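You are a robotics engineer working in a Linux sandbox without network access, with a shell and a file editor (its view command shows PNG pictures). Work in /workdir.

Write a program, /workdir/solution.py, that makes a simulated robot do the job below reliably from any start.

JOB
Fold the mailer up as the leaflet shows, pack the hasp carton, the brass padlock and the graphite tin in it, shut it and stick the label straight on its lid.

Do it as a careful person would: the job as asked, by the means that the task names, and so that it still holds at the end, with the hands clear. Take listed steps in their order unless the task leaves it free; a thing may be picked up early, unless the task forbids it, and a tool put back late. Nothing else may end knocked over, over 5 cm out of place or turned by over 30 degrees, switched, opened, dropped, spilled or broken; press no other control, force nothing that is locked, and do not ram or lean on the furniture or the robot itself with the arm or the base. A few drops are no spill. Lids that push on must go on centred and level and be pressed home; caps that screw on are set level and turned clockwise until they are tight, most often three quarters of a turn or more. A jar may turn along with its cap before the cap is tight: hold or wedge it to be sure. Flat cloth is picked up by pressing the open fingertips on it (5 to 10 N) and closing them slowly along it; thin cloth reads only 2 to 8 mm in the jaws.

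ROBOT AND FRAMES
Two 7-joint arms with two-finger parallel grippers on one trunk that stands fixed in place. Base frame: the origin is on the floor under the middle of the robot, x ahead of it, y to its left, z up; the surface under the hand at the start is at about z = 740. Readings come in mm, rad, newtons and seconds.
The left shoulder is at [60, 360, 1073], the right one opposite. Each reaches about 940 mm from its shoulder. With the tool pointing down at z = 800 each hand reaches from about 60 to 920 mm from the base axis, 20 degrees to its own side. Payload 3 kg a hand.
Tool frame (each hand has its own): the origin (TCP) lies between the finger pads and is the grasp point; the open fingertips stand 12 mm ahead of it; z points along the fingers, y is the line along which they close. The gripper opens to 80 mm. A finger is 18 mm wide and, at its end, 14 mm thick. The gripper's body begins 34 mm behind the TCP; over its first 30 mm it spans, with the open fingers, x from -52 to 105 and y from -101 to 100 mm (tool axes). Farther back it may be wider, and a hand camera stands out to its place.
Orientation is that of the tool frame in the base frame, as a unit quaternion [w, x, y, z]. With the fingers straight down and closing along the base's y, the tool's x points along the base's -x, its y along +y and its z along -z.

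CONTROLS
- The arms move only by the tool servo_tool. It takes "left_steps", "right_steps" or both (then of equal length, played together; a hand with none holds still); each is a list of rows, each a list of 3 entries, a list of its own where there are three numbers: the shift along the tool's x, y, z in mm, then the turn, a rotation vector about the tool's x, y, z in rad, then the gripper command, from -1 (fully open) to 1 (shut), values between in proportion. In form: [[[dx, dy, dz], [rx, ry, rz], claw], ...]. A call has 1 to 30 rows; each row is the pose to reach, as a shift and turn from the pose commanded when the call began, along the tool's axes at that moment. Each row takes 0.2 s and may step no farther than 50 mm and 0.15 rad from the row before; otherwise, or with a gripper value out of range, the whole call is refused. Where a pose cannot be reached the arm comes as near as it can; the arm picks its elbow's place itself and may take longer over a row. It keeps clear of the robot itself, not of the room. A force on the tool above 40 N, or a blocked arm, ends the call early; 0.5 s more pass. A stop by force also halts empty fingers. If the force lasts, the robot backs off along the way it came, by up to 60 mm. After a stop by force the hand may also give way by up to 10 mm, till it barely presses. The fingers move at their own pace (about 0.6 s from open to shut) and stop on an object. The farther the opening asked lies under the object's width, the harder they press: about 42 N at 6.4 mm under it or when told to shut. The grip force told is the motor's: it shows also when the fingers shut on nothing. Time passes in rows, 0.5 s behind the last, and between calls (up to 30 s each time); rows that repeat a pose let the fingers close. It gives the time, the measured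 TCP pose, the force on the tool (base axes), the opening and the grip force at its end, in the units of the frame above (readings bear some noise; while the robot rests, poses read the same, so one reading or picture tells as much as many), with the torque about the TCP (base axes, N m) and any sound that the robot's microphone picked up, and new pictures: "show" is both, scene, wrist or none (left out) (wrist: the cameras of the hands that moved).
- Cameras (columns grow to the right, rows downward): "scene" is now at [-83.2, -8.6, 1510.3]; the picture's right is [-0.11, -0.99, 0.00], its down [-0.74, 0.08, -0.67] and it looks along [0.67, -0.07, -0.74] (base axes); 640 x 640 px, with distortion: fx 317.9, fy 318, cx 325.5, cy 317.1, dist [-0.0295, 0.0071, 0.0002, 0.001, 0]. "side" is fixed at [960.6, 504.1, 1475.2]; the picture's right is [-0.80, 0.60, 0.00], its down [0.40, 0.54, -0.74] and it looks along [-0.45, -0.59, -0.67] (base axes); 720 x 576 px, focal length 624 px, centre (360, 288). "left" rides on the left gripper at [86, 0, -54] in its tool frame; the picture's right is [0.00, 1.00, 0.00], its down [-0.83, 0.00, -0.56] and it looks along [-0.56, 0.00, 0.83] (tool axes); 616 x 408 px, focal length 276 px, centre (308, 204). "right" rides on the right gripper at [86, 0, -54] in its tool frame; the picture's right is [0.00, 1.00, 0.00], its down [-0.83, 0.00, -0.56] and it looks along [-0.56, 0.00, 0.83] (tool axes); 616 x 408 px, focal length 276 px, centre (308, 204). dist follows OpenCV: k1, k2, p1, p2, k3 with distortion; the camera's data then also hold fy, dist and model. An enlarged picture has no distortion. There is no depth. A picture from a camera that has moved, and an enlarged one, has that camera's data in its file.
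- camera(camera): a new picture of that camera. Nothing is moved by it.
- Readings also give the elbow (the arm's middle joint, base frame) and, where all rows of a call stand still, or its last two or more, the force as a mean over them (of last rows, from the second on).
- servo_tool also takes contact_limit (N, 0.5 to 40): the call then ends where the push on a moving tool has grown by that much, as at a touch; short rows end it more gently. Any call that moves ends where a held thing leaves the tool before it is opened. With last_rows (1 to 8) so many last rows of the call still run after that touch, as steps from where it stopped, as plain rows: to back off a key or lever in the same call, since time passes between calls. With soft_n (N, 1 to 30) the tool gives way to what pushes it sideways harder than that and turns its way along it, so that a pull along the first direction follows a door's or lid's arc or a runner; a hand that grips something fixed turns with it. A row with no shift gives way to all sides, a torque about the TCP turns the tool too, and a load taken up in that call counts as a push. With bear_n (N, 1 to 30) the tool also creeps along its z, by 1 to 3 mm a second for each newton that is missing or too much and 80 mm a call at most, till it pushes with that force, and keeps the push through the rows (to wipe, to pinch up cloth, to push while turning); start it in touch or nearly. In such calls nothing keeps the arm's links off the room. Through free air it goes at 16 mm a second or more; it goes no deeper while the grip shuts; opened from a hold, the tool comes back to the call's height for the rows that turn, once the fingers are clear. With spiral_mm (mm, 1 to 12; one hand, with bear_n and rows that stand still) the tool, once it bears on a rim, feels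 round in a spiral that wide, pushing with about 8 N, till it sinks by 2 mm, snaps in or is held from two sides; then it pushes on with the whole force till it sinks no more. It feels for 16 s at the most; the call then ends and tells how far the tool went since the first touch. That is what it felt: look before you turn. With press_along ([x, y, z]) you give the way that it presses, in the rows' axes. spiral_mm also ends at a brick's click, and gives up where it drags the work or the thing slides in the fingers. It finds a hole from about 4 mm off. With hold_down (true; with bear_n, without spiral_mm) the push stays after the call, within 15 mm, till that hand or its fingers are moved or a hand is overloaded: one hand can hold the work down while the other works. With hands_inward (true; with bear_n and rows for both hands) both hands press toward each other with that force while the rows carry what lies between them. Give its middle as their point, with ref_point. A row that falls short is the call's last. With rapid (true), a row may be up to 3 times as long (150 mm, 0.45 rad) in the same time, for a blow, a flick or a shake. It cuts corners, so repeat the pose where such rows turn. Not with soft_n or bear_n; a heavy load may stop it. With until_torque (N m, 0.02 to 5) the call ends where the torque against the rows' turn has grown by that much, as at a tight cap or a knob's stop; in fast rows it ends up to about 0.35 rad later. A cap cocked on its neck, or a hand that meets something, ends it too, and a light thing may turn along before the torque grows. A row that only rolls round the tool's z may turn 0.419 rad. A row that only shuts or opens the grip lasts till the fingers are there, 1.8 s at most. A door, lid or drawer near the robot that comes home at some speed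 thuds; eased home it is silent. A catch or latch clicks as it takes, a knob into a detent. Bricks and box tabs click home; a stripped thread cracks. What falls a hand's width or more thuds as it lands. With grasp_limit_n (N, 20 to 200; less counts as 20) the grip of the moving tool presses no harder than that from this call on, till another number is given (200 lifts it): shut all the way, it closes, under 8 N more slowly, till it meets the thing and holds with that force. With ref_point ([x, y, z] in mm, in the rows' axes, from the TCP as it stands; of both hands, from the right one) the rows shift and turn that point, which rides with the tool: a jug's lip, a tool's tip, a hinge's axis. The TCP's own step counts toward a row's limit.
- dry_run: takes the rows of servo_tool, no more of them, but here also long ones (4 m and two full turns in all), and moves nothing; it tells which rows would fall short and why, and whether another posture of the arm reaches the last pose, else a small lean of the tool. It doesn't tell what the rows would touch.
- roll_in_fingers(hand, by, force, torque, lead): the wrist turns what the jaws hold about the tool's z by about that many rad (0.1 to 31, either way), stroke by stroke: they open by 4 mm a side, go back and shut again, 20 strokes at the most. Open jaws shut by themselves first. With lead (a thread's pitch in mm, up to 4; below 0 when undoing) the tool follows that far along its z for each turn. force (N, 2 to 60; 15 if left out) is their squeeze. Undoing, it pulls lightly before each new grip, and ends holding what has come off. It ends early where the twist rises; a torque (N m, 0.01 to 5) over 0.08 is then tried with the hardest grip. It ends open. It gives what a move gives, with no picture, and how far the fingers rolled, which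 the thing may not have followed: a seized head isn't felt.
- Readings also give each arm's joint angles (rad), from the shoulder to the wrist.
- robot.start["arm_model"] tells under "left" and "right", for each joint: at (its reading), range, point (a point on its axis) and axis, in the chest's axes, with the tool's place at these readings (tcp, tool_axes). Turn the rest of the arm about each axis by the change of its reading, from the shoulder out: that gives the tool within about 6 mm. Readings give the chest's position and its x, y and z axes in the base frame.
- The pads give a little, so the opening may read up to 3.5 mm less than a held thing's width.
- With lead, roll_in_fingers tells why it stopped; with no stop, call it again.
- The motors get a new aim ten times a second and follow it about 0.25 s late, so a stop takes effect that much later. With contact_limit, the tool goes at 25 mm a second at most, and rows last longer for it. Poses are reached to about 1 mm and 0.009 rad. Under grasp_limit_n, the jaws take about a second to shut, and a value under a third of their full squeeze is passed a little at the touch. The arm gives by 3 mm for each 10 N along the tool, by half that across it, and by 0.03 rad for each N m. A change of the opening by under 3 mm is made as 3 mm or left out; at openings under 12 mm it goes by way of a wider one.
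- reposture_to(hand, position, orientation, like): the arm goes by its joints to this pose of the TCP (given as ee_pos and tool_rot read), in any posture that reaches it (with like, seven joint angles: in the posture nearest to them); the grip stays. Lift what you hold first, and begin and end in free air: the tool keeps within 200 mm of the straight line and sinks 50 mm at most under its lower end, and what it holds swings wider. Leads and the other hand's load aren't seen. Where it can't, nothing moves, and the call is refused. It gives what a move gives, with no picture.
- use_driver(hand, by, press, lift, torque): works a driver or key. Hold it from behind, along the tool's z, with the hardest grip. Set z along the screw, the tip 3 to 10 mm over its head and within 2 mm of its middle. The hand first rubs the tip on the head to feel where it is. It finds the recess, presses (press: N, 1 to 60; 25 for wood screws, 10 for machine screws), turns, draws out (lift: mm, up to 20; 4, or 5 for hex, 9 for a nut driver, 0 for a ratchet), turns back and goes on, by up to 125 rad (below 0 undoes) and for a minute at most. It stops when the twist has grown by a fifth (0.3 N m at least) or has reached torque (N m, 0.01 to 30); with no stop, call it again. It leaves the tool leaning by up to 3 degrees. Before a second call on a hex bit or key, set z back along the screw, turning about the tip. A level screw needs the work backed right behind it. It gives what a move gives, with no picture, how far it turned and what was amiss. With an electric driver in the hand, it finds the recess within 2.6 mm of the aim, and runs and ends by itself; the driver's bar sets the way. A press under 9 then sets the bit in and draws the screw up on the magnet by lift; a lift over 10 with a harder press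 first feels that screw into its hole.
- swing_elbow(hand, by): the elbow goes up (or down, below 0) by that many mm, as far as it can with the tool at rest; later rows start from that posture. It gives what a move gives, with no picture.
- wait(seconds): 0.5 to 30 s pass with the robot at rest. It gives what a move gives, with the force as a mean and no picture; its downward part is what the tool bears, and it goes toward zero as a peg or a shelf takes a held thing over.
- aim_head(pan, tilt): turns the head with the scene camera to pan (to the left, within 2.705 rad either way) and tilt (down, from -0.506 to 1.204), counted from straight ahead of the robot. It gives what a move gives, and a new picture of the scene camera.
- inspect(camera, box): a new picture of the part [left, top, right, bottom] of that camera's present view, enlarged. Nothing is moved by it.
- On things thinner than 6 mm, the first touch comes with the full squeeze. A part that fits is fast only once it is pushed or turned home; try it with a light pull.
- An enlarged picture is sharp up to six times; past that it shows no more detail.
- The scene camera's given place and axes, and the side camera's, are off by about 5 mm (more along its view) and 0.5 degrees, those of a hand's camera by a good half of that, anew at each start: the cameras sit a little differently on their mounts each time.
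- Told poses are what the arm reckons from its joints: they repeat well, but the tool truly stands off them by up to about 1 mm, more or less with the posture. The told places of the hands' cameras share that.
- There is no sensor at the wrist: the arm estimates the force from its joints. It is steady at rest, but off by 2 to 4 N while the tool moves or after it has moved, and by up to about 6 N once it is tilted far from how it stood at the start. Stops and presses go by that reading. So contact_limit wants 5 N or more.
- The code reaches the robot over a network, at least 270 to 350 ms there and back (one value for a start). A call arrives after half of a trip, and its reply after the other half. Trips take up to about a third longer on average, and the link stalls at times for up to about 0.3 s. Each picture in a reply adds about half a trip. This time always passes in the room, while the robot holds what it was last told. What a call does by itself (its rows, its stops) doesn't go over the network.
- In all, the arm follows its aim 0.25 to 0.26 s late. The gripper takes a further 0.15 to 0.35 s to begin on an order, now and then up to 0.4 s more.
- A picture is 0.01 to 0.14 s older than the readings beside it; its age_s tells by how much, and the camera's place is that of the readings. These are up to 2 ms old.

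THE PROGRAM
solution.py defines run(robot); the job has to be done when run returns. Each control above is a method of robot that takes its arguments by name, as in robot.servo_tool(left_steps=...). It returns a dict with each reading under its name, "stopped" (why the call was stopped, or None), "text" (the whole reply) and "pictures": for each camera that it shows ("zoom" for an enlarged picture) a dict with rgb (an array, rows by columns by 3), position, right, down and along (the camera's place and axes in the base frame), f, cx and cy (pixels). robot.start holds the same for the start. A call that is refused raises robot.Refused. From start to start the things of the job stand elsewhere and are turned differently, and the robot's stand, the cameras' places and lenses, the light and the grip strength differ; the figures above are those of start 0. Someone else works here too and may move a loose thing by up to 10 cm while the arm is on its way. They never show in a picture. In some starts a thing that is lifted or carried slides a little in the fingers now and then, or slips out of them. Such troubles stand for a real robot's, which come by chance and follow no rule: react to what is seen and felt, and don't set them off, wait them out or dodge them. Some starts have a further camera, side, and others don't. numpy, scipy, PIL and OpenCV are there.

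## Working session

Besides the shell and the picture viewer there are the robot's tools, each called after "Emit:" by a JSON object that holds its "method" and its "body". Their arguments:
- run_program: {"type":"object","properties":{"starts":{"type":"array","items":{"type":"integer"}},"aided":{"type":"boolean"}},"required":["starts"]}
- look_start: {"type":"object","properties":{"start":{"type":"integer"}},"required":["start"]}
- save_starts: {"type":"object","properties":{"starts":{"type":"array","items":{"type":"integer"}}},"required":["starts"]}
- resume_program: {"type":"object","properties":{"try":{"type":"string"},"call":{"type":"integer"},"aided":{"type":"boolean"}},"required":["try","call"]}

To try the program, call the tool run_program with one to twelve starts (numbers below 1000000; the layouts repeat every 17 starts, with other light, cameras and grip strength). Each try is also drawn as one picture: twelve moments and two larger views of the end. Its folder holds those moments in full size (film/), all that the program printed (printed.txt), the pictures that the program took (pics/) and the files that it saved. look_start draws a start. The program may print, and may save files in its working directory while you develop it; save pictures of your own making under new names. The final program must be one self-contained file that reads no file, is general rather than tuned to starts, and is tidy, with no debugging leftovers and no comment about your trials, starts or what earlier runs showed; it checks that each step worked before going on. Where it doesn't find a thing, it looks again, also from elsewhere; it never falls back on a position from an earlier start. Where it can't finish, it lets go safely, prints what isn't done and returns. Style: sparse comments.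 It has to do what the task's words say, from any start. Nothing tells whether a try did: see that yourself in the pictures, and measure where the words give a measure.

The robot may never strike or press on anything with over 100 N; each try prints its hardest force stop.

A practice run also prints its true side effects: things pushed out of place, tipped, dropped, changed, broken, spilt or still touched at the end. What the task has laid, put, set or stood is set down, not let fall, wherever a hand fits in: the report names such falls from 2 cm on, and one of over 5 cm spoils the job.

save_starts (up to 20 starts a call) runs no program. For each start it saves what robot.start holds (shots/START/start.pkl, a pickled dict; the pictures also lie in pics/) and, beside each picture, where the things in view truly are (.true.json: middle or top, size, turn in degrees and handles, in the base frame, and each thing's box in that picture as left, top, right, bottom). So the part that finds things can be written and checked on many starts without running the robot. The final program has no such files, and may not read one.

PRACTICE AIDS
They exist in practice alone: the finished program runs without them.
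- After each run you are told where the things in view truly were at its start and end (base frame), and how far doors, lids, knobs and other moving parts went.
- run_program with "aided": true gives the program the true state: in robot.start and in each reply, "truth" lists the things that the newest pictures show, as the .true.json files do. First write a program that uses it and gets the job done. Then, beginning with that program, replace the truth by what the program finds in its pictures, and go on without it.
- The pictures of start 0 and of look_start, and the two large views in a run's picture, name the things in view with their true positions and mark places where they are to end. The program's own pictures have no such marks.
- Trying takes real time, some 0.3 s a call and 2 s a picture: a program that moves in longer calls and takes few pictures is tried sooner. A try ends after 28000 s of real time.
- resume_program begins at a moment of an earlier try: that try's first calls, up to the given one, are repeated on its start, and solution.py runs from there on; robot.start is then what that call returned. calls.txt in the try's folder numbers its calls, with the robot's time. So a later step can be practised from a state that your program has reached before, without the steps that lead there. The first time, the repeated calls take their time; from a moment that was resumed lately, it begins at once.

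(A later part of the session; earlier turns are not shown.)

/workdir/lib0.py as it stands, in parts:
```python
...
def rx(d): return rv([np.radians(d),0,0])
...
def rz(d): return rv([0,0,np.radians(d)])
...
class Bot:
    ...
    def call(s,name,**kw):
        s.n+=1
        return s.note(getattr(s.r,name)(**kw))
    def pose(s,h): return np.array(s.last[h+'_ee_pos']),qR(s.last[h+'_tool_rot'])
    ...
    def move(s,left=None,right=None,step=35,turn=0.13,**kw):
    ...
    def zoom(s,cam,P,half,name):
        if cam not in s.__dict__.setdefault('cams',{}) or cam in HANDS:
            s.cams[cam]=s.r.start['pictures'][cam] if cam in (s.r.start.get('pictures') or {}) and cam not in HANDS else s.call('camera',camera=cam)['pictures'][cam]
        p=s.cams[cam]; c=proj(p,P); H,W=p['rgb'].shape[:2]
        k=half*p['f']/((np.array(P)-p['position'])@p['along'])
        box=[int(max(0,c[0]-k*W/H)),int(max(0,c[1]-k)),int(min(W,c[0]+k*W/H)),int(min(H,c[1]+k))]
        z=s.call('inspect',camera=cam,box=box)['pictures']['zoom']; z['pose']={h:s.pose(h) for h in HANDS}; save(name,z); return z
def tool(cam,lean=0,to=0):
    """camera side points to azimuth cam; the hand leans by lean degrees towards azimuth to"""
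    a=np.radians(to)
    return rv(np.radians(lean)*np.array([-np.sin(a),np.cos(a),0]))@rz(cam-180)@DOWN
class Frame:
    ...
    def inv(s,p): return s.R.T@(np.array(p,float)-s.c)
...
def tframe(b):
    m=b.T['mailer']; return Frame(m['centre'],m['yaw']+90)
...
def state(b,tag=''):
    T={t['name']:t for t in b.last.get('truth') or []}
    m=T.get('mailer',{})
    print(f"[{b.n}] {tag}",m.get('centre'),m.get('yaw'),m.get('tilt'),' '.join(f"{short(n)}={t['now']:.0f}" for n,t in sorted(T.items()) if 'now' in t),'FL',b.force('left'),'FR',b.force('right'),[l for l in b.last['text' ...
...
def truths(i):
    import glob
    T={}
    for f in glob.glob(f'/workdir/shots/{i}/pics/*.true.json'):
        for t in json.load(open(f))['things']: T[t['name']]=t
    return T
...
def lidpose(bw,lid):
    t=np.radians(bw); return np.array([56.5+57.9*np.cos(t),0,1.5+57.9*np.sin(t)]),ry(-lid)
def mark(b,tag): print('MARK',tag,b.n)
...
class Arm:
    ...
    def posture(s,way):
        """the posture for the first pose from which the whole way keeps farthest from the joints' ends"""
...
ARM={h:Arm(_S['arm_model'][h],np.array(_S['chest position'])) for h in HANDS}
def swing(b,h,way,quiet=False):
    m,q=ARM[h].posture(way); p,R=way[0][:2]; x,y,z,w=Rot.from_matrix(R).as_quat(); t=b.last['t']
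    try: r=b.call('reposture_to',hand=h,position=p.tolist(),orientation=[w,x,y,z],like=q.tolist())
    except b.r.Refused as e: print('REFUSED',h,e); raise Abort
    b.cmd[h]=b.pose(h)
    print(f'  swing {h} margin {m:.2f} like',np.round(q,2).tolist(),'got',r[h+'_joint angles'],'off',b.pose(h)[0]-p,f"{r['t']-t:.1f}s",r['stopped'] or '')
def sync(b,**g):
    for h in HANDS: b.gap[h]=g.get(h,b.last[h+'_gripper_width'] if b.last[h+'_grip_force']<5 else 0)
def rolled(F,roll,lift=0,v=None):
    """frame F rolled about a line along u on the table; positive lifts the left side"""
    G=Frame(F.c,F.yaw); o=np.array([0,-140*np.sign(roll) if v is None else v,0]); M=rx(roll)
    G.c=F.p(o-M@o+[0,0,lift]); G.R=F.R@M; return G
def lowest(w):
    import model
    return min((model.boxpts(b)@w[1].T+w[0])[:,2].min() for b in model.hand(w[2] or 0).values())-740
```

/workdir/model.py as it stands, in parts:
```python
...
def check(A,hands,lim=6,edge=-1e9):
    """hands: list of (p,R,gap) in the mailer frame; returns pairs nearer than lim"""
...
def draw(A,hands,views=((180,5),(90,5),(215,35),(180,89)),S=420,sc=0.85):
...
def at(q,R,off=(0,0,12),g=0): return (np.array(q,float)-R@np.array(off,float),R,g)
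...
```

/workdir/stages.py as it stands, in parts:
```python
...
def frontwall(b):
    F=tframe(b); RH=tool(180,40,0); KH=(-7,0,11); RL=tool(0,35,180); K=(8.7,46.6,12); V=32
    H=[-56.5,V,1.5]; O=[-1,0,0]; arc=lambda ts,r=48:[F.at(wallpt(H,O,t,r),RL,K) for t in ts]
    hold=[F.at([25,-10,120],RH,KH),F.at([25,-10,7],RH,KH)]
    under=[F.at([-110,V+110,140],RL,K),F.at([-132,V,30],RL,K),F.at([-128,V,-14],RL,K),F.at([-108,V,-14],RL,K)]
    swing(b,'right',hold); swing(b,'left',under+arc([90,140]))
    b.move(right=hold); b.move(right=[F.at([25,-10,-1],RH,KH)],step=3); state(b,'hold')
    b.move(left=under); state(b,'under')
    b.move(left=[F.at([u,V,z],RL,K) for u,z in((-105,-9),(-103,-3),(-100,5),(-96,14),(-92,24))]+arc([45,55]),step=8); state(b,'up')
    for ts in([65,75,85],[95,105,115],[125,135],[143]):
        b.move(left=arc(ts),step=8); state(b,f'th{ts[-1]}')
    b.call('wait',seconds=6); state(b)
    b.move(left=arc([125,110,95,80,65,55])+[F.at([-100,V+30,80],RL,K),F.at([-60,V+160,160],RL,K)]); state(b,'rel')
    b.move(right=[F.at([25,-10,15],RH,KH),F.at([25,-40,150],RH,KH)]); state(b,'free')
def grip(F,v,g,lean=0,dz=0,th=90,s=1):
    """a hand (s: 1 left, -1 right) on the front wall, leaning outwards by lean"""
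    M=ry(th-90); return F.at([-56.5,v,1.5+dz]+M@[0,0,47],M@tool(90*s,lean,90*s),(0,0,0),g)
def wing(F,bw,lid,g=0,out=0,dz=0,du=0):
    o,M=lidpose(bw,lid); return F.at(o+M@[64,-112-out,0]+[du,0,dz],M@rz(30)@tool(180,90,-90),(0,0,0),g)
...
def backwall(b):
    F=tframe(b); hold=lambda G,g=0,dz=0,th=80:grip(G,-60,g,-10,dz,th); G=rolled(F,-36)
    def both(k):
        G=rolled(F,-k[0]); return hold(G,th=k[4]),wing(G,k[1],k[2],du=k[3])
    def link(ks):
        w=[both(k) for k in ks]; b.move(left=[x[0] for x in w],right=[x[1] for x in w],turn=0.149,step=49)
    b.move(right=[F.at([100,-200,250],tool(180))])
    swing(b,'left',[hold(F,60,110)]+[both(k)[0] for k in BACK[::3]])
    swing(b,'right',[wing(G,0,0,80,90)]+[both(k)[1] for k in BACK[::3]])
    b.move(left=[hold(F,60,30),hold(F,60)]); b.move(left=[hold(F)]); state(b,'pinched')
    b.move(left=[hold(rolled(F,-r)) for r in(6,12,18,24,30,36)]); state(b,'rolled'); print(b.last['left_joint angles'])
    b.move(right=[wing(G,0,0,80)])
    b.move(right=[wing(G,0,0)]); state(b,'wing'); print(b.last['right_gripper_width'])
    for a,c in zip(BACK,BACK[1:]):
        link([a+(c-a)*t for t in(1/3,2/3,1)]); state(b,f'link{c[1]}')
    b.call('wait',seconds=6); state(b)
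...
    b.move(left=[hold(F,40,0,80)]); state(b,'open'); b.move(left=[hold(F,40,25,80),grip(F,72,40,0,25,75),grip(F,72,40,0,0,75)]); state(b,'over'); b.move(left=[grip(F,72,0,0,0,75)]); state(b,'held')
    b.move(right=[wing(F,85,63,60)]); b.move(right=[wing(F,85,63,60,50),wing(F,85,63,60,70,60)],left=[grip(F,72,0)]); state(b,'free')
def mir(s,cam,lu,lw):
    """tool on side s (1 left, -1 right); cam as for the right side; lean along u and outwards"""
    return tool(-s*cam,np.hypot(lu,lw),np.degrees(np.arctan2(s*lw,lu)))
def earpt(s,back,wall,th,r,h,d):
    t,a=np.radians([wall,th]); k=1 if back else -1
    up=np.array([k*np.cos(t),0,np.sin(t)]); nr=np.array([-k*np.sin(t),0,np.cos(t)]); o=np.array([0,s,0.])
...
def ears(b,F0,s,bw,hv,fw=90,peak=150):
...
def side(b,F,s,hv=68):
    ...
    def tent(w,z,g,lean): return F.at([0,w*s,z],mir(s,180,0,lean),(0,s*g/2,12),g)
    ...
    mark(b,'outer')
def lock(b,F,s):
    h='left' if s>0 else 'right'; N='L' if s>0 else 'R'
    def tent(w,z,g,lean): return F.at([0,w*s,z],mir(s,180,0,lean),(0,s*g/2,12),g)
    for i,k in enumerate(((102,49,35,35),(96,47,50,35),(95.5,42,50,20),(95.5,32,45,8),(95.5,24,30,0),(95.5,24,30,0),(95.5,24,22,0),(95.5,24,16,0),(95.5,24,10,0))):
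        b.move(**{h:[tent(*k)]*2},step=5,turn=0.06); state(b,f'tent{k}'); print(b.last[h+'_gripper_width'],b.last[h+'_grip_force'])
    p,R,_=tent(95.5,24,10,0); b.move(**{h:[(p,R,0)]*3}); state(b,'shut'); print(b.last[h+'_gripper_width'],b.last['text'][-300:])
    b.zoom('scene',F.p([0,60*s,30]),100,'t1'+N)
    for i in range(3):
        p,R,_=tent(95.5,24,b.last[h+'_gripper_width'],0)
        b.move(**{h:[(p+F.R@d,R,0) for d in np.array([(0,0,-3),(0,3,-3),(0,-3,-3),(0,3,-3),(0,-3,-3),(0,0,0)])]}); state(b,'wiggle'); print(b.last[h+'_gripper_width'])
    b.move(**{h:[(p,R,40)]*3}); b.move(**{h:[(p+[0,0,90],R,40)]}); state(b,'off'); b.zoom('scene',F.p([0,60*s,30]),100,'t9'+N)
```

```bash
cd /workdir
python3 - <<'E'
s=open('stages.py').read()
i=s.index("def wing("); j=s.index("def mir(")
s=s[:i]+'''def wing(F,bw,lid,g=0,out=0,dz=0,du=0):
    o,M=lidpose(bw,lid); return F.at(o+M@[64,112+out,0]+[du,0,dz],M@rz(-30)@tool(180,90,90),(0,0,0),g)
BACK=np.array(((36,0,0,0,80),(34,10,16,-1,80),(30,22,30,-2,80),(24,42,48,-3,80),(15,62,60,-3,78),(6,80,70,-4,74),(1,98,78,-5,70),(0,115,86,-5,65),(0,128,92,-5,61),(0,138,96,-5,58),(0,145,98,-5,57)),float)
def backwall(b):
    F=tframe(b); hold=lambda G,g=0,dz=0,th=80:grip(G,60,g,-10,dz,th,-1); G=rolled(F,36)
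    def both(k):
        G=rolled(F,k[0]); return wing(G,k[1],k[2],du=k[3]),hold(G,th=k[4])
    def link(ks):
        w=[both(k) for k in ks]; b.move(left=[x[0] for x in w],right=[x[1] for x in w],turn=0.149,step=49)
    b.move(left=[F.at([40,260,220],tool(180))])
    swing(b,'right',[hold(F,60,110)]+[both(k)[1] for k in BACK[::3]])
    swing(b,'left',[wing(G,0,0,80,90)]+[both(k)[0] for k in BACK[::3]])
    b.move(right=[hold(F,60,30),hold(F,60)]); b.move(right=[hold(F)]); state(b,'pinched')
    b.move(right=[hold(rolled(F,r)) for r in(6,12,18,24,30,36)]); state(b,'rolled')
    b.move(left=[wing(G,0,0,80)])
    b.move(left=[wing(G,0,0)]); state(b,'wing'); print(b.last['left_gripper_width'])
    link([a+(c-a)*t for a,c in zip(BACK,BACK[1:]) for t in(1/3,2/3,1)]); state(b,'link')
    b.call('wait',seconds=3); state(b)
    end=np.array([0,85,63,0,80]); link([BACK[-1]+(end-BACK[-1])*t for t in np.arange(1,11)/10]); state(b,'back')
    b.move(right=[hold(F,40,0,80)]); b.move(right=[hold(F,40,25,80),grip(F,-72,40,0,25,75,-1),grip(F,-72,40,0,0,75,-1)]); state(b,'over'); b.move(right=[grip(F,-72,0,0,0,75,-1)]); state(b,'held')
    b.move(left=[wing(F,85,63,60)]); b.move(left=[wing(F,85,63,60,50),wing(F,85,63,60,70,60)],right=[grip(F,-72,0,s=-1)]); state(b,'free')
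def swap(b,F,hv):
    b.move(right=[grip(rolled(F,r),hv,0,s=-1) for r in(20,13,6,0)],left=[(F.p([-40,150,200]),None,40)]); state(b,'down')
    swing(b,'left',[grip(F,72,40,0,110),grip(F,72,40),grip(rolled(F,-26),72,40)])
    b.move(left=[grip(F,72,40,0,30),grip(F,72,40)]); b.move(left=[grip(F,72,0)]); state(b,'left holds')
    b.move(right=[grip(F,hv,40,s=-1)]); b.move(right=[grip(F,hv,40,0,60,s=-1)]); state(b,'swapped')
'''+s[j:]
i=s.index("def lock(")
s=s[:i]+'''def tent(F,s,w,z,g,lean): return F.at([0,w*s,z],mir(s,180,0,lean),(0,s*g/2,12),g)
def roof(b,F,s):
    h='left' if s>0 else 'right'
    for k in((102,49,35,35),(96,47,50,35),(95.5,42,50,20),(95.5,32,45,8)):
        b.move(**{h:[tent(F,s,*k)]},step=5,turn=0.06); state(b,f'tent{k}')
def press(F,z,g,u=0,out=0): return F.at([u,92+out,z],tool(-90,80,90),(-8.7,0,3),g)
def clamp(b,F,hv):
    b.move(left=[grip(F,hv,50)]); state(b,'let go'); b.move(left=[grip(F,hv,50,0,50),grip(F,hv+120,50,0,130)])
    swing(b,'left',[press(F,200,76,0,120),press(F,55,76)])
    b.move(left=[press(F,90,76,0,30),press(F,70,76)]); state(b,'over'); b.move(left=[press(F,58,76)],step=4); state(b,'touch')
    b.move(left=[press(F,58,62)]); state(b,'62'); b.move(left=[press(F,54,62)],step=2); state(b,'z54'); b.move(left=[press(F,54,48)]); state(b,'48')
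    b.move(left=[press(F,52,48)],step=2); state(b,'z52')
def lock(b,F,s):
    h='left' if s>0 else 'right'; N='L' if s>0 else 'R'
    for k in((95.5,24,30,0),(95.5,24,22,0),(95.5,24,16,0),(95.5,24,10,0)):
        b.move(**{h:[tent(F,s,*k)]*2},step=5,turn=0.06); state(b,f'tent{k}'); print(b.last[h+'_gripper_width'],b.last[h+'_grip_force'])
    p,R,_=tent(F,s,95.5,24,10,0); b.move(**{h:[(p,R,0)]*3}); state(b,'shut'); print(b.last[h+'_gripper_width'])
'''
open('stages.py','w').write(s)
E
cat > tmp/t6.py <<'E'
import sys; sys.path.insert(0,'/workdir')
from stages import *
import model
F=Frame([0,0],0); F.c[2]=0
A=dict(FW=88,BW=88,L=-19,LFE=86,LBE=86,RFE=90,RBE=90,ROW=90,RWT=55,RIW=72,LWT=7)
for z,g in((58,76),(54,48)):
    print(model.check(A,[press(F,z,g),tent(F,-1,95.5,32,45,8)],12))
cv2.imwrite('tmp/a.png',model.draw(A,[press(F,55,48),tent(F,-1,95.5,32,45,8)]))
EDGE=[347,391,332,343,389,332,401,382,336,341,445,390,285,382,341,339,419]
for i in(1,10,12,14,16):
    G=Frame([EDGE[i]+82,truths(i)['mailer']['centre'][1]],0); print(i,ARM['left'].posture([press(G,200,76,0,120),press(G,55,76)]))
E
python3 tmp/t6.py
```

```text
h0.body-LLW:-2 h0.tip--LBE:-1 h0.tip+-LFE:-1 h0.strut2--LLW:-1 h1.tip+-RIW:1 h1.tip--ROW:1 h0.strut--LLW:3 h1.tip--RBE:4 h1.tip--RFE:4 h0.tip--BW:6 h0.tip+-FW:6 h0.tip--L:6 h0.tip--LLW:7 h1.strut--ROW:7 h0.strut--LBE:8 h0.strut+-LFE:8 h1.strut--RWT:9 h0.strut+-FW:9 h0.strut--BW:9 h1.tip--RWT:10 h1.strut2--ROW:10 h1.strut2--RWT:10 h1.strut--RBE:11 h1.strut--RFE:11 HH tip+-body:66
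h0.tip--LBE:-5 h0.tip+-LFE:-5 h0.body-LLW:0 h1.tip+-RIW:1 h1.tip--ROW:1 h1.tip--RBE:4 h1.tip--RFE:4 h0.strut--LBE:6 h0.strut+-LFE:6 h1.strut--ROW:7 h1.strut--RWT:9 h1.tip--RWT:10 h1.strut2--ROW:10 h1.strut2--RWT:10 h1.strut--RBE:11 h1.strut--RFE:11 HH tip+-body:65
1 (np.float64(0.537017408520549), array([-0.4,  0.2,  0.2,  2.5,  1.3,  1.5,  0.5]))
10 (np.float64(0.7011861075432987), array([-0.2,  0.3,  0.4,  2.3,  1.6,  1.2,  0.5]))
12 (np.float64(0.285814316532087), array([ 0.3, -0. ,  0.2,  2.7,  1.9,  1.2,  0.4]))
14 (np.float64(0.4839704811004003), array([0. , 0.2, 0.4, 2.6, 1.9, 1.2, 0.4]))
16 (np.float64(0.5974920050423213), array([-0.3,  0.2,  0.3,  2.4,  1.5,  1.3,  0.5]))
```

View /workdir/tmp/a.png

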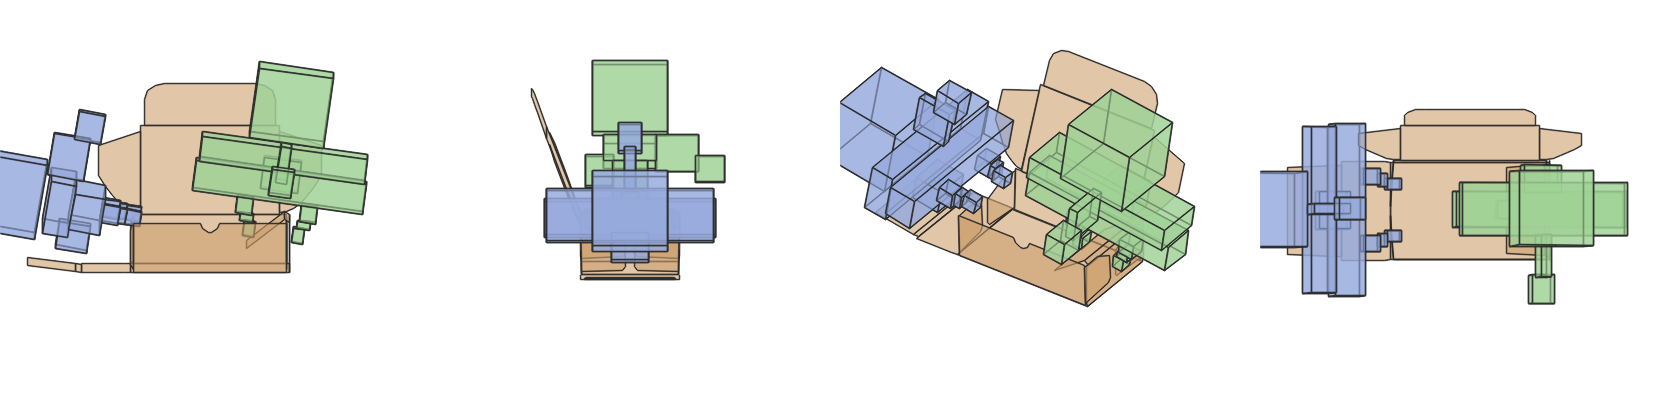

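```bash
cd /workdir; grep MARK runs/036*/log.txt; sed -i 's/tool(-90,80,90),(-8.7,0,3)/tool(-90,84,90),(-8.7,0,4.5)/; s/b.move(left=\[press(F,90,76,0,30),press(F,70,76)\])/b.move(left=[press(F,80,76,0,40),press(F,68,76)])/' stages.py
cat > solution.py <<'E'
import sys; sys.path.insert(0,'/workdir')
from stages import *
@dev
def run(b):
    sync(b); backwall(b); mark(b,'back'); F=tframe(b); hv=F.inv(b.pose('right')[0])[1]; ears(b,F,1,80,-hv); mark(b,'earsL')
    swap(b,F,hv); mark(b,'swap'); F=tframe(b); hv=F.inv(b.pose('left')[0])[1]; ears(b,F,-1,80,hv); mark(b,'earsR'); side(b,F,-1,hv); roof(b,F,-1); mark(b,'roof')
    F=tframe(b); clamp(b,F,hv); mark(b,'clamp'); b.zoom('scene',F.p([0,0,30]),130,'t1'); lock(b,F,-1); mark(b,'lock'); b.zoom('scene',F.p([0,0,30]),130,'t2')
E
sed -i "/b.zoom('scene',F.p(\[0,60\*s,30\]),130/d" stages.py
```

```text
MARK aligned 3
MARK front 16
MARK back 41
MARK ears 57
MARK outer 65
```

Emit:
{"method": "resume_program", "body": {"try": "036_start16", "call": 16, "aided": true}}

```text
start 16: the program ran to its end; ended at 212 s after 80 calls; force stops 0; side effects: lo box left front ear is still touched; lo box left back ear is still touched; lo box right side is still touched; lo box right inner is still touched; picture: runs/038_start16/film.png
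truly, at the start (base frame, mm): mailer middle [541.0, -78.0, 741.0], turned -81.0 degrees; hasp carton middle [680.0, 253.0, 757.0], turned -69.0 degrees; mailer inside top [545.0, -78.0, 743.0], turned -81.0 degrees; brass padlock middle [613.0, 232.0, 757.0], turned 12.0 degrees; graphite tin middle [749.0, 275.0, 757.0], turned -72.0 degrees; label middle [675.0, -374.0, 816.0], turned -122.0 degrees; mailer right back ear middle [641.0, -179.0, 741.0], turned to 0.0 degrees (shut 90.0, open 0.0); mailer right lid wing middle [725.0, -155.0, 741.0], turned to 0.0 degrees (shut 90.0, open 0.0); mailer right wall top middle [564.0, -231.0, 741.0], turned to 0.0 degrees (shut 90.0, open 0.0); mailer right outer wall middle [559.0, -199.0, 741.0], turned to -0.0 degrees (shut 90.0, open 0.0); mailer right inner wall middle [569.0, -263.0, 741.0], turned to 0.0 degrees (shut 90.0, open 0.0); mailer back wall middle [625.0, -65.0, 741.0], turned to -0.0 degrees (shut 90.0, open 0.0); label feeder middle [725.0, -405.0, 777.0], turned -122.0 degrees; order board middle [680.0, 253.0, 744.0], turned -72.0 degrees; mailer lid middle [708.0, -53.0, 741.0], turned to -0.0 degrees (shut 90.0, open 0.0); mailer right front ear middle [475.0, -204.0, 741.0], turned to -0.0 degrees (shut 90.0, open 0.0)
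truly, at the end (base frame, mm): mailer middle [499.0, -84.0, 742.0], turned -88.0 degrees; hasp carton middle [680.0, 253.0, 757.0], turned -69.0 degrees; mailer inside top [503.0, -84.0, 743.0], turned -88.0 degrees; brass padlock middle [613.0, 232.0, 757.0], turned 12.0 degrees; graphite tin middle [749.0, 275.0, 757.0], turned -72.0 degrees; label middle [675.0, -374.0, 816.0], turned -122.0 degrees; mailer right inner wall middle [502.0, -171.0, 775.0], turned to 120.7 degrees (shut 90.0, open 0.0); mailer right outer wall middle [502.0, -177.0, 771.0], turned to 90.4 degrees (shut 90.0, open 0.0); mailer right wall top middle [502.0, -174.0, 802.0], turned to 58.7 degrees (shut 90.0, open 0.0); mailer right front ear middle [469.0, -175.0, 771.0], turned to 89.9 degrees (shut 90.0, open 0.0); mailer right back ear middle [538.0, -173.0, 773.0], turned to 89.9 degrees (shut 90.0, open 0.0); mailer left back ear middle [533.0, 8.0, 773.0], turned to 87.3 degrees (shut 90.0, open 0.0); mailer left front ear middle [463.0, 6.0, 771.0], turned to 87.7 degrees (shut 90.0, open 0.0); mailer left outer wall middle [496.0, 38.0, 742.0], turned to 0.6 degrees (shut 90.0, open 0.0); mailer left wall top middle [495.0, 71.0, 742.0], turned to 1.2 degrees (shut 90.0, open 0.0); mailer left lid wing middle [587.0, 22.0, 849.0], turned to -0.9 degrees (shut 90.0, open 0.0)
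truly, parts that move: mailer right back ear turns from 90 (shut) to 0 (open) degrees: 0 at the start, -1.1 to 140.6 on the way, 89.9 at the end; mailer right lid wing turns from 90 (shut) to 0 (open) degrees: 0 at the start, 0 to 0.4 on the way, 0.3 at the end; mailer right wall top turns from 90 (shut) to 0 (open) degrees: 0 at the start, 0 to 59.2 on the way, 58.7 at the end; mailer right outer wall turns from 90 (shut) to 0 (open) degrees: -0 at the start, -0.4 to 90.9 on the way, 90.4 at the end; mailer right inner wall turns from 90 (shut) to 0 (open) degrees: 0 at the start, 0 to 120.8 on the way, 120.7 at the end; mailer back wall turns from 90 (shut) to 0 (open) degrees: -0 at the start, -0.3 to 139.3 on the way, 71.7 at the end; mailer lid turns from 90 (shut) to 0 (open) degrees: -0 at the start, -37.9 to 0.1 on the way, -17.7 at the end; mailer right front ear turns from 90 (shut) to 0 (open) degrees: -0 at the start, -3.6 to 147.5 on the way, 89.9 at the end
```

```bash
cd /workdir; ./lg | sed -E 's/like .* off/off/'; ./mont 2 700 't?.png'
```

```text
 swing right margin 0.43 off [-0.5 0.2 0.1] 2.2s 
 swing left margin 0.68 off [ 0.2 -0.1 -0.1] 2.7s 
[5] pinched [501, -77, 742] -90 0 FW=80 RFE=-1 FL [ 3.1 -0.2 1.9] FR [-0.4 0.3 -1. ] 
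[6] rolled [502, -109, 825] -90 34 FW=79 RFE=-1 ROW=2 FL [ 1.9 -1.4 0.1] FR [ 0.4 -0.2 1.9] 
[8] wing [502, -108, 825] -90 34 FW=80 LLW=2 FL [ 2.6 0.8 -0.1] FR [-0.6 0.1 3. ] 
2.6
[9] link [498, -79, 743] -91 1 BW=138 FW=58 LBE=-3 LLW=3 LOW=1 L=-36 FL [7.5 1.6 8.3] FR [-5.2 0.3 -1. ] 
[10] [498, -79, 743] -91 1 BW=139 FW=58 LBE=-7 LLW=2 LOW=1 L=-38 FL [8.1 2. 5.2] FR [-7.6 -2.3 1.3] 
[11] back [499, -80, 743] -91 1 BW=84 FW=80 LBE=-1 LLW=2 LOW=1 L=-21 FL [ 2.8 0.8 -0.2] FR [-2.1 -1.4 0.1] 
[13] over [500, -83, 742] -88 0 BW=81 FW=80 LBE=-1 LLW=-1 L=-18 RBE=-1 RFE=-2 RWT=8 FL [ 1.9 -1.5 -0.2] FR [-1.3 0.4 -1. ] 
[14] held [499, -82, 742] -89 0 FW=76 LBE=-1 LLW=-1 L=-18 RBE=-1 RFE=-2 RIW=1 RWT=8 FL [ 1.8 -3.3 -0.2] FR [-2.4 2.9 -0.3] 
[16] free [501, -84, 742] -90 0 BW=73 FW=90 LBE=-1 LLW=-1 RBE=-1 RFE=-2 RIW=1 RWT=7 FL [ 2.4 -1.2 -0.7] FR [ 0.2 0.5 -0.9] 
MARK back 16
[18] rolled [502, -100, 802] -90 24 BW=71 FW=90 L=-18 RBE=-1 RFE=-1 RIW=4 ROW=2 RWT=18 FL [1.9 0. 1.7] FR [-1.4 0. 5.9] 
 swing left margin 0.50 off [ 0.1 -0.3 0.3] 3.9s 
[20] behind [503, -100, 801] -90 24 FW=90 LBE=-1 LLW=-1 RBE=-1 RFE=-1 ROW=2 RWT=17 FL [ 0.9 0.5 -1.2] FR [-2.2 2.2 6. ] 
[21] back ear [501, -101, 804] -90 24 FW=93 LBE=40 LLW=-1 RFE=-2 ROW=3 RWT=17 FL [ 3.2 0.1 -1. ] FR [-2.6 0.7 5. ] 
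[22] back ear [502, -101, 803] -90 24 BW=85 FW=92 LBE=102 LLW=-1 RFE=-1 ROW=3 FL [0.9 1.2 0.1] FR [-1.5 0.4 6.3] 
[23] back ear [502, -100, 801] -90 24 BW=80 FW=90 LBE=145 LLW=-1 RFE=-1 ROW=2 RWT=17 FL [0.5 1.8 0.7] FR [-0.4 1.6 4.5] 
[24] [502, -100, 800] -90 24 BW=78 FW=90 LBE=144 LLW=-1 RFE=-1 ROW=2 RWT=17 FL [ 0.4 1.5 -1.1] FR [-0.9 1.5 5. ] 
[25] rel [502, -100, 800] -90 24 FW=90 LBE=83 LLW=-1 RFE=-1 ROW=2 RWT=16 FL [0.4 1.1 0.4] FR [-0.7 1.2 4.2] 
[26] before [502, -100, 800] -90 23 FW=90 RBE=-1 RFE=-1 RIW=5 ROW=2 RWT=16 FL [ 0.6 -0.7 0.8] FR [-1.3 1. 5. ] 
[27] front ear [504, -101, 800] -91 23 FW=90 LBE=83 LFE=36 RBE=-1 RFE=-1 ROW=2 RWT=16 FL [-2.1 0.2 -0.4] FR [0.2 0.9 3.4] 
[28] front ear [503, -101, 800] -90 23 FW=90 LBE=83 LFE=103 RBE=-1 RFE=-1 ROW=2 RWT=16 FL [0.4 1.3 0.1] FR [0.2 0. 4.1] 
[29] front ear [502, -100, 799] -90 23 FW=90 LBE=83 LFE=147 RBE=-1 RFE=-1 ROW=2 RWT=16 FL [1.5 0.2 0.2] FR [-1.1 -0.7 3.2] 
[30] [502, -100, 799] -90 23 FW=90 LBE=83 LFE=147 RBE=-1 RFE=-1 ROW=2 RWT=16 FL [ 1.8 0.3 -0.8] FR [-1.4 -0.9 3.3] 
[31] rel [502, -100, 799] -90 23 FW=90 LBE=83 LFE=85 RBE=-1 RFE=-1 ROW=2 RWT=16 FL [0. 0.8 0.7] FR [-0.6 -0.2 2.7] 
MARK earsL 31
[32] down [502, -85, 742] -90 0 BW=73 FW=90 LFE=85 L=-18 RBE=-1 RFE=-1 RIW=1 ROW=1 RWT=8 FL [-0.1 0.4 0.9] FR [-0.5 -2.5 2.8] 
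 swing left margin 0.56 off [-0.1 -0.1 0.3] 4.2s 
[35] left holds [501, -84, 742] -90 0 FW=90 LBE=83 LFE=85 RBE=-1 RFE=-1 ROW=1 RWT=8 FL [1.3 0.7 0.3] FR [-0.9 -0.6 1.8] 
[37] swapped [501, -85, 742] -90 0 BW=72 FW=90 LBE=83 LFE=85 RFE=-1 ROW=1 RWT=8 FL [ 1.1 -0.7 0.5] FR [-0.7 -0.6 -0.9] 
MARK swap 37
[39] rolled [501, -71, 800] -90 26 BW=71 FW=88 LBE=83 LFE=85 LIW=6 LLW=-1 LOW=12 LWT=6 L=-18 RFE=-1 FL [ 2.5 -0.6 0. ] FR [-0.9 -0.1 -0.2] 
 swing right margin 0.40 off [ 0.4 0.3 -0.6] 2.3s 
[41] behind [501, -71, 800] -90 26 FW=88 LBE=83 LFE=85 LOW=12 LWT=6 RBE=-1 RIW=1 RWT=7 FL [ 0.5 -0.7 -1.3] FR [-0.3 -0.4 0.1] 
[42] back ear [500, -70, 802] -90 26 FW=90 LBE=83 LFE=85 LOW=10 RBE=41 RFE=-1 RIW=1 RWT=7 FL [-0.1 0.3 -0.2] FR [ 1.2 -0.5 -0.2] 
[43] back ear [501, -70, 802] -90 26 FW=90 LBE=83 LFE=85 LOW=11 RBE=101 RFE=-1 RIW=1 RWT=7 FL [2.3 0.6 0. ] FR [-0.1 -1. -0.1] 
[44] back ear [501, -70, 800] -89 26 BW=77 FW=88 LBE=83 LFE=85 LOW=12 RBE=141 RFE=-1 RWT=7 FL [1.2 0.7 0.4] FR [-0.9 -0.6 -0.3] 
[45] [501, -70, 800] -89 26 BW=76 FW=88 LBE=83 LFE=85 LOW=12 RBE=140 RFE=-1 RWT=7 FL [1.2 0.8 0.4] FR [-0.7 -1.2 -0.5] 
[46] rel [501, -71, 800] -90 26 FW=88 LBE=83 LFE=85 LOW=12 RBE=81 RFE=-1 RIW=1 RWT=7 FL [ 1.8 -0.5 0.5] FR [-0.5 0. -1.3] 
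[47] before [501, -71, 800] -90 26 FW=88 LBE=83 LFE=85 LIW=6 LOW=12 LWT=6 RFE=-1 RIW=1 RWT=7 FL [-0.7 -1.7 0.7] FR [-1.9 0. -0.6] 
[48] front ear [502, -70, 800] -89 26 FW=87 LBE=83 LFE=85 LIW=6 LOW=12 LWT=7 RFE=36 RIW=1 RWT=7 FL [ 2.5 -1.3 0.2] FR [-1.7 -0.3 -0.7] 
[49] front ear [502, -70, 799] -89 26 FW=87 LBE=83 LFE=85 LOW=12 LWT=7 RBE=81 RFE=104 RIW=1 RWT=7 FL [0.5 0.7 0.4] FR [-2.6 -1.7 0.5] 
[50] front ear [500, -71, 800] -90 26 FW=88 LBE=83 LFE=85 LOW=12 LWT=7 RBE=81 RFE=147 RIW=1 RWT=7 FL [-0.8 -0.4 0.2] FR [ 0. -1.4 -0.5] 
[51] [500, -71, 800] -90 26 FW=88 LBE=83 LFE=85 LOW=12 LWT=7 RBE=81 RFE=148 RIW=1 RWT=7 FL [-0.7 -0.7 0.6] FR [ 0. -1.1 -0.7] 
[52] rel [501, -71, 799] -90 26 FW=87 LBE=83 LFE=85 LOW=12 LWT=7 RBE=81 RFE=86 RIW=1 RWT=7 FL [ 0.9 -0.5 0.2] FR [-0.2 -0.3 -1.4] 
MARK earsR 52
[53] under [501, -71, 799] -90 26 BW=73 FW=87 LBE=83 LFE=85 LIW=6 LOW=12 LWT=6 RIW=1 RWT=7 FL [1.3 0. 0.3] FR [-0.1 -0.5 0.2] 
[113, 121, 127]
[54] e10 [502, -73, 796] -90 24 FW=88 LBE=83 LFE=85 LIW=6 LOW=11 LWT=6 RFE=86 RIW=3 ROW=7 RWT=10 FL [ 2. 0.6 -1.4] FR [-0.5 -0.4 0. ] 
[132, 136, 139]
[55] e30 [502, -74, 790] -90 21 FW=89 LBE=83 LFE=85 LOW=9 LWT=6 RBE=81 RFE=86 RIW=9 ROW=20 RWT=17 FL [ 0.8 1.1 -0.1] FR [-0.6 -0.9 1.3] 
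[142, 144, 144]
[56] e50 [501, -77, 783] -89 18 FW=88 LBE=83 LFE=85 LOW=8 LWT=5 RBE=81 RFE=86 RIW=8 ROW=40 RWT=16 FL [-0.3 1.1 -0.6] FR [ 0.6 -2.1 1.5] 
[138, 131, 124]
[57] e65 [501, -80, 771] -90 14 FW=87 LBE=83 LFE=85 LOW=9 LWT=2 RBE=81 RFE=86 RIW=6 ROW=59 RWT=14 FL [0.1 1.3 0.6] FR [-0.4 -2.7 1.4] 
[112, 100, 88]
[58] e80 [502, -82, 756] -89 8 FW=87 LBE=83 LFE=85 LOW=7 LWT=1 RBE=84 RFE=88 RIW=5 ROW=76 RWT=12 FL [ 0.2 0.3 -1. ] FR [-0.9 -1.4 1.2] 
[72, 54, 37]
[59] e97 [502, -83, 742] -89 0 FW=90 LBE=83 LFE=85 LOW=1 LWT=1 RBE=92 RFE=90 RIW=7 ROW=90 RWT=20 FL [0.2 4. 1.6] FR [-1.7 -3. 7.1] 
MARK outer 59
[60] tent(102, 49, 35, 35) [503, -81, 742] -89 0 FW=90 LBE=83 LFE=85 LOW=1 LWT=1 RBE=98 RFE=103 RIW=9 ROW=91 RWT=49 FL [-0.5 5.1 3.8] FR [ 0.1 -6.2 3.4] 
[61] tent(96, 47, 50, 35) [503, -83, 741] -89 0 FW=90 LBE=83 LFE=85 LOW=1 LWT=1 RBE=100 RFE=97 RIW=11 ROW=91 RWT=57 FL [-0.3 3.3 2.2] FR [-0.9 -1.5 2.4] 
[62] tent(95.5, 42, 50, 20) [502, -83, 741] -89 0 BW=72 FW=90 LBE=83 LFE=85 LOW=1 RBE=101 RFE=92 RIW=35 ROW=90 RWT=59 FL [0.9 1.2 0.7] FR [ 0.5 -2.4 4.7] 
[63] tent(95.5, 32, 45, 8) [502, -84, 741] -89 0 BW=71 FW=90 LBE=83 LFE=85 LOW=1 RBE=94 RFE=90 RIW=83 ROW=90 RWT=42 FL [ 1.1 -0.3 3. ] FR [-0.4 0.6 2.6] 
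MARK roof 63
[64] let go [501, -84, 741] -89 0 BW=71 FW=81 LBE=83 LFE=85 LOW=1 RBE=93 RFE=90 RIW=83 ROW=90 RWT=42 FL [0.3 0.1 1.3] FR [-0.6 0. 2.5] 
 swing left margin 0.59 off [-0. 0.5 0.2] 3.1s 
[67] over [501, -85, 742] -89 0 FW=81 LBE=83 LFE=85 LOW=1 LWT=1 RBE=89 RFE=89 RIW=85 ROW=88 RWT=42 FL [ 3. -0.1 0.1] FR [-0.2 1.5 0.9] 
[68] touch [501, -85, 741] -89 0 FW=81 LBE=84 LFE=85 LOW=1 LWT=1 RBE=89 RFE=89 RIW=85 ROW=88 RWT=42 FL [0.2 0.9 9.5] FR [ 1.3 1.2 -0.1] 
[69] 62 [499, -85, 741] -88 0 FW=81 LBE=85 LFE=84 LOW=1 LWT=1 RBE=89 RFE=89 RIW=85 ROW=88 RWT=42 FL [3.6 0.9 7.9] FR [-1.5 -0.2 0.6] 
[70] z54 [499, -85, 741] -88 0 FW=82 LBE=86 LFE=85 LOW=1 LWT=1 RBE=89 RFE=89 RIW=85 ROW=88 RWT=42 FL [ 0.9 2.2 18.8] FR [-1. -0.2 0.1] 
[71] 48 [499, -85, 741] -88 0 FW=87 LBE=86 LFE=85 LOW=1 LWT=1 RBE=89 RFE=89 RIW=83 ROW=88 RWT=44 FL [-0.4 2.8 15.3] FR [-0.9 -0.4 0.1] 
[72] z52 [499, -85, 741] -88 0 FW=86 LBE=86 LFE=85 LOW=1 LWT=1 RBE=89 RFE=89 RIW=83 ROW=88 RWT=44 FL [ 1.2 0.6 17.2] FR [-1. -0.3 0.1] 
MARK clamp 72
[75] tent(95.5, 24, 30, 0) [499, -84, 741] -88 0 LBE=86 LFE=86 LLW=-1 LOW=1 LWT=1 RBE=89 RFE=89 RIW=96 ROW=89 RWT=56 FL [ 0.5 1.3 17.8] FR [-0.9 -0.9 1.3] 
29.7 1.1
[76] tent(95.5, 24, 22, 0) [499, -83, 741] -88 0 LBE=88 LFE=88 LLW=-1 LOW=1 LWT=1 RBE=89 RFE=89 RIW=104 ROW=89 RWT=57 FL [ 1.6 0.9 18.1] FR [-1.1 1.7 0.8] 
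23.4 0.9
[77] tent(95.5, 24, 16, 0) [499, -83, 742] -88 0 LBE=88 LFE=88 LLW=-1 LOW=1 LWT=1 RBE=90 RFE=90 RIW=113 ROW=90 RWT=57 FL [ 1.5 0.7 18. ] FR [-1.4 1.8 -2.7] 
16.5 1.1
[78] tent(95.5, 24, 10, 0) [499, -84, 742] -88 0 LBE=88 LFE=88 LLW=-1 LOW=1 LWT=1 RBE=90 RFE=90 RIW=120 ROW=90 RWT=58 FL [ 1.7 0.6 17.8] FR [-1.5 3.9 -2.4] 
9.9 2.6
[79] shut [499, -84, 742] -88 0 LBE=87 LFE=88 LLW=-1 LOW=1 LWT=1 RBE=90 RFE=90 RIW=121 ROW=90 RWT=59 FL [ 3. 0. 17.8] FR [-1.7 2.4 -0.1] 
8.9
MARK lock 79
total calls: 96 212.2 s inspect
```

View /workdir/tmp/a.png

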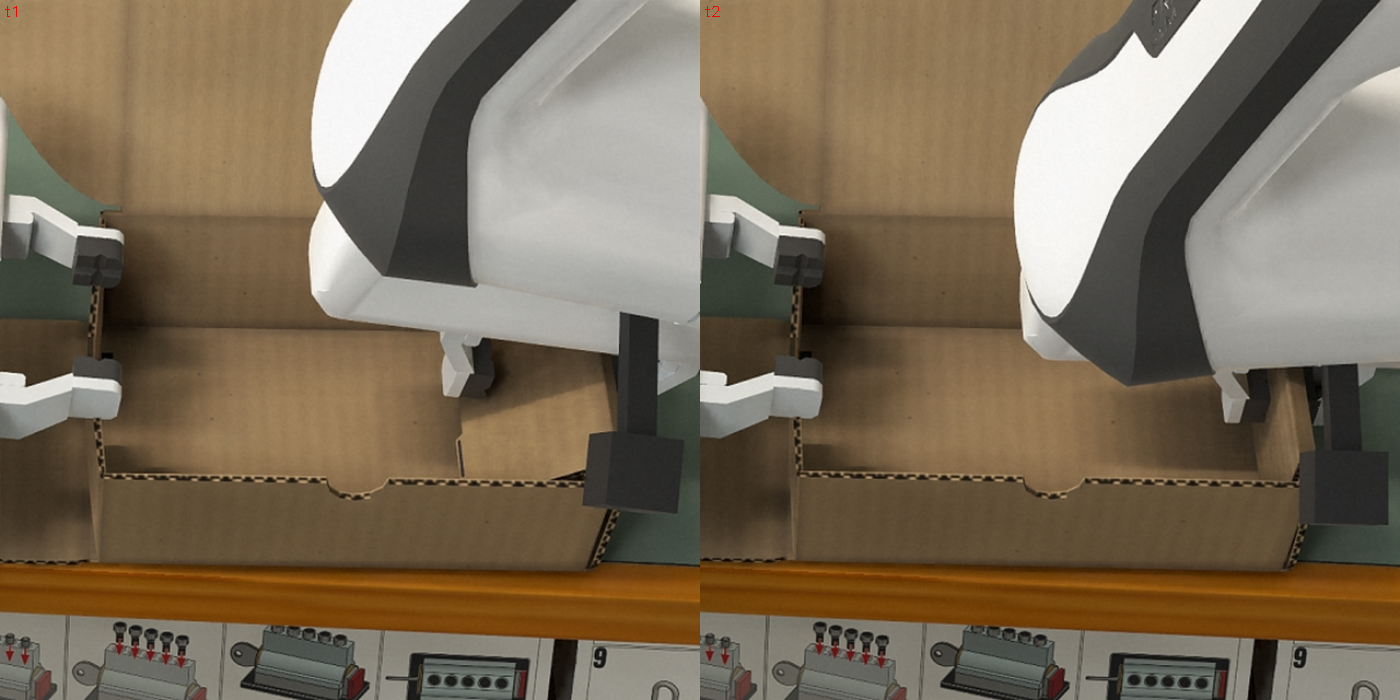

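```bash
cd /workdir
python3 - <<'E'
s=open('stages.py').read()
s=s.replace("b.call('wait',seconds=3); state(b)\n    end=","b.call('wait',seconds=6); state(b)\n    end=")
i=s.index("def clamp(")
s=s[:i]+'''def clamp0(b,F,hv):
    b.move(left=[grip(F,hv,50)]); state(b,'let go'); b.move(left=[grip(F,hv,50,0,50),grip(F,hv+120,50,0,130)])
    swing(b,'left',[press(F,200,80,0,120),press(F,55,80)])
    b.move(left=[press(F,80,80,0,40),press(F,68,80)]); state(b,'over')
def clamp(b,F):
    for z,g in((58,80),(58,64),(55,64),(55,50),(53.5,50),(53.5,38)):
        b.move(left=[press(F,z,g)],step=4); state(b,f'z{z} g{g}')
def lock(b,F,s):
    h='left' if s>0 else 'right'; N='L' if s>0 else 'R'
    for k in((95.5,24,30,0),(95.5,24,20,0),(95.5,24,10,0)):
        b.move(**{h:[tent(F,s,*k)]*2},step=5,turn=0.06); state(b,f'tent{k}'); print(b.last[h+'_gripper_width'],b.last[h+'_grip_force'])
    p,R,_=tent(F,s,95.5,24,10,0); b.move(**{h:[(p,R,0)]*3}); state(b,'shut'); print(b.last[h+'_gripper_width'])
    b.move(**{h:[(p,R,14)]*2}); b.move(**{h:[(p-[0,0,13],R,14)]},step=3); state(b,'palm'); print(F.inv(b.pose(h)[0]))
    b.move(**{h:[(p,R,14),(p,R,30),(p,R,30)]}); state(b,'open')
def leftside(b,F):
    s=1; rl=lambda r:rolled(F,r,0,-95)
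    def under(roll,e,r,lean,g=20):
        t=np.radians(e)
        return rl(roll).at([0,93.3+r*np.cos(t),1.5+r*np.sin(t)],mir(s,180,0,lean),(0,-(g/2+13.3),12),g)
    hold=lambda roll:tent(rl(roll),-1,95.5,24,10,0)[:2]+(0,)
    b.move(right=[hold(0)]*3); state(b,'hold')
    b.move(left=[press(F,80,38),press(F,100,38,0,50),press(F,200,38,0,120)])
    ks=np.array([(15,-9,116,60),(14,10,112,58),(12,30,108,54),(9,50,102,48),(6,65,90,42),(3,80,78,38),(0,97,70,35)],float)
    swing(b,'left',[under(15,40,190,40)]+[under(*k) for k in ks]+[tent(F,1,95.5,24,10,0)])
    b.move(right=[hold(r) for r in(5,10,15)]); state(b,'rolled')
    w=[under(15,15,170,55),under(15,-10,150,60),under(*ks[0])]; print([int(lowest(k)) for k in w]); b.move(left=w); state(b,'under')
    for a,c in zip(ks,ks[1:]):
        w=[a+(c-a)*t for t in(1/3,2/3,1)]; print([int(lowest(under(*k))) for k in w])
        b.move(left=[under(*k) for k in w],right=[hold(k[0]) for k in w],step=49); state(b,f'e{c[1]}')
def pack(b,F):
    for name,w,u,v,roll in(('hasp carton',36,2,-47,14),('brass padlock',40,-10,45,-14),('graphite tin',44,15,-3,0)):
        t=b.T[name]; c=np.array(t['centre']); ax=t['yaw']+(90 if 'carton' in name else 0)
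        if 'tin' in name: ax=b.T['order board']['yaw']+90
        cam=(ax+90)%180
        R=tool(cam); top=c+[0,0,10.5]
        if 'padlock' in name: print(t)
        b.move(left=[(top+[0,0,130],R,w+16),(top+[0,0,25],R)]); b.zoom('left',c,60,'g'+name[-3:])
        b.move(left=[(top,R)],step=15); b.move(left=[(top,R,0)],grasp_limit_n=20 if 'carton' in name else 40); print(name,b.last['left_gripper_width'],b.last['left_grip_force'])
        put=lambda dz,g:F.at([u,v,18.5+dz+(3 if roll==0 else 0)],rx(-roll)@tool(180),(0,0,10.5),g)
        b.move(left=[(top+[0,0,130],R),put(130,0),put(20,0),put(8,0),put(0,0)]); state(b,'put'); print(b.last['left_gripper_width'])
        b.move(left=[put(0,w+4)]*2); b.move(left=[put(130,w+4)]); state(b,'left it'); print(F.inv(b.T[name]['centre']),b.T[name]['yaw'],b.T[name]['tilt'])
        F=tframe(b)
'''
open('stages.py','w').write(s)
E
cat > solution.py <<'E'
import sys; sys.path.insert(0,'/workdir')
from stages import *
@dev
def run(b):
    sync(b,left=76,right=45); F=tframe(b); b.move(left=[press(F,68,80)]); clamp(b,F); mark(b,'clamp'); lock(b,F,-1); mark(b,'lock'); b.zoom('scene',F.p([0,-40,30]),110,'t1')
    if b.T['mailer right wall top']['now']<80: return
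    F=tframe(b); leftside(b,F); mark(b,'outerL'); roof(b,F,1); lock(b,F,1); mark(b,'lockL')
    b.move(right=[tent(F,-1,100,24,30,0)]*2); b.move(right=[tent(F,-1,100,90,30,0),tent(F,-1,200,200,30,0)],left=[tent(F,1,100,90,30,0),tent(F,1,200,200,30,0)]); state(b,'tray'); mark(b,'tray')
    b.zoom('scene',F.p([0,0,30]),130,'t2')
    if b.T['mailer left wall top']['now']<80: return
    pack(b,tframe(b)); mark(b,'packed'); b.move(left=[tent(F,1,200,200,30,0)]); b.zoom('scene',F.p([0,0,30]),130,'t3')
E
```

```text
(no output)
```

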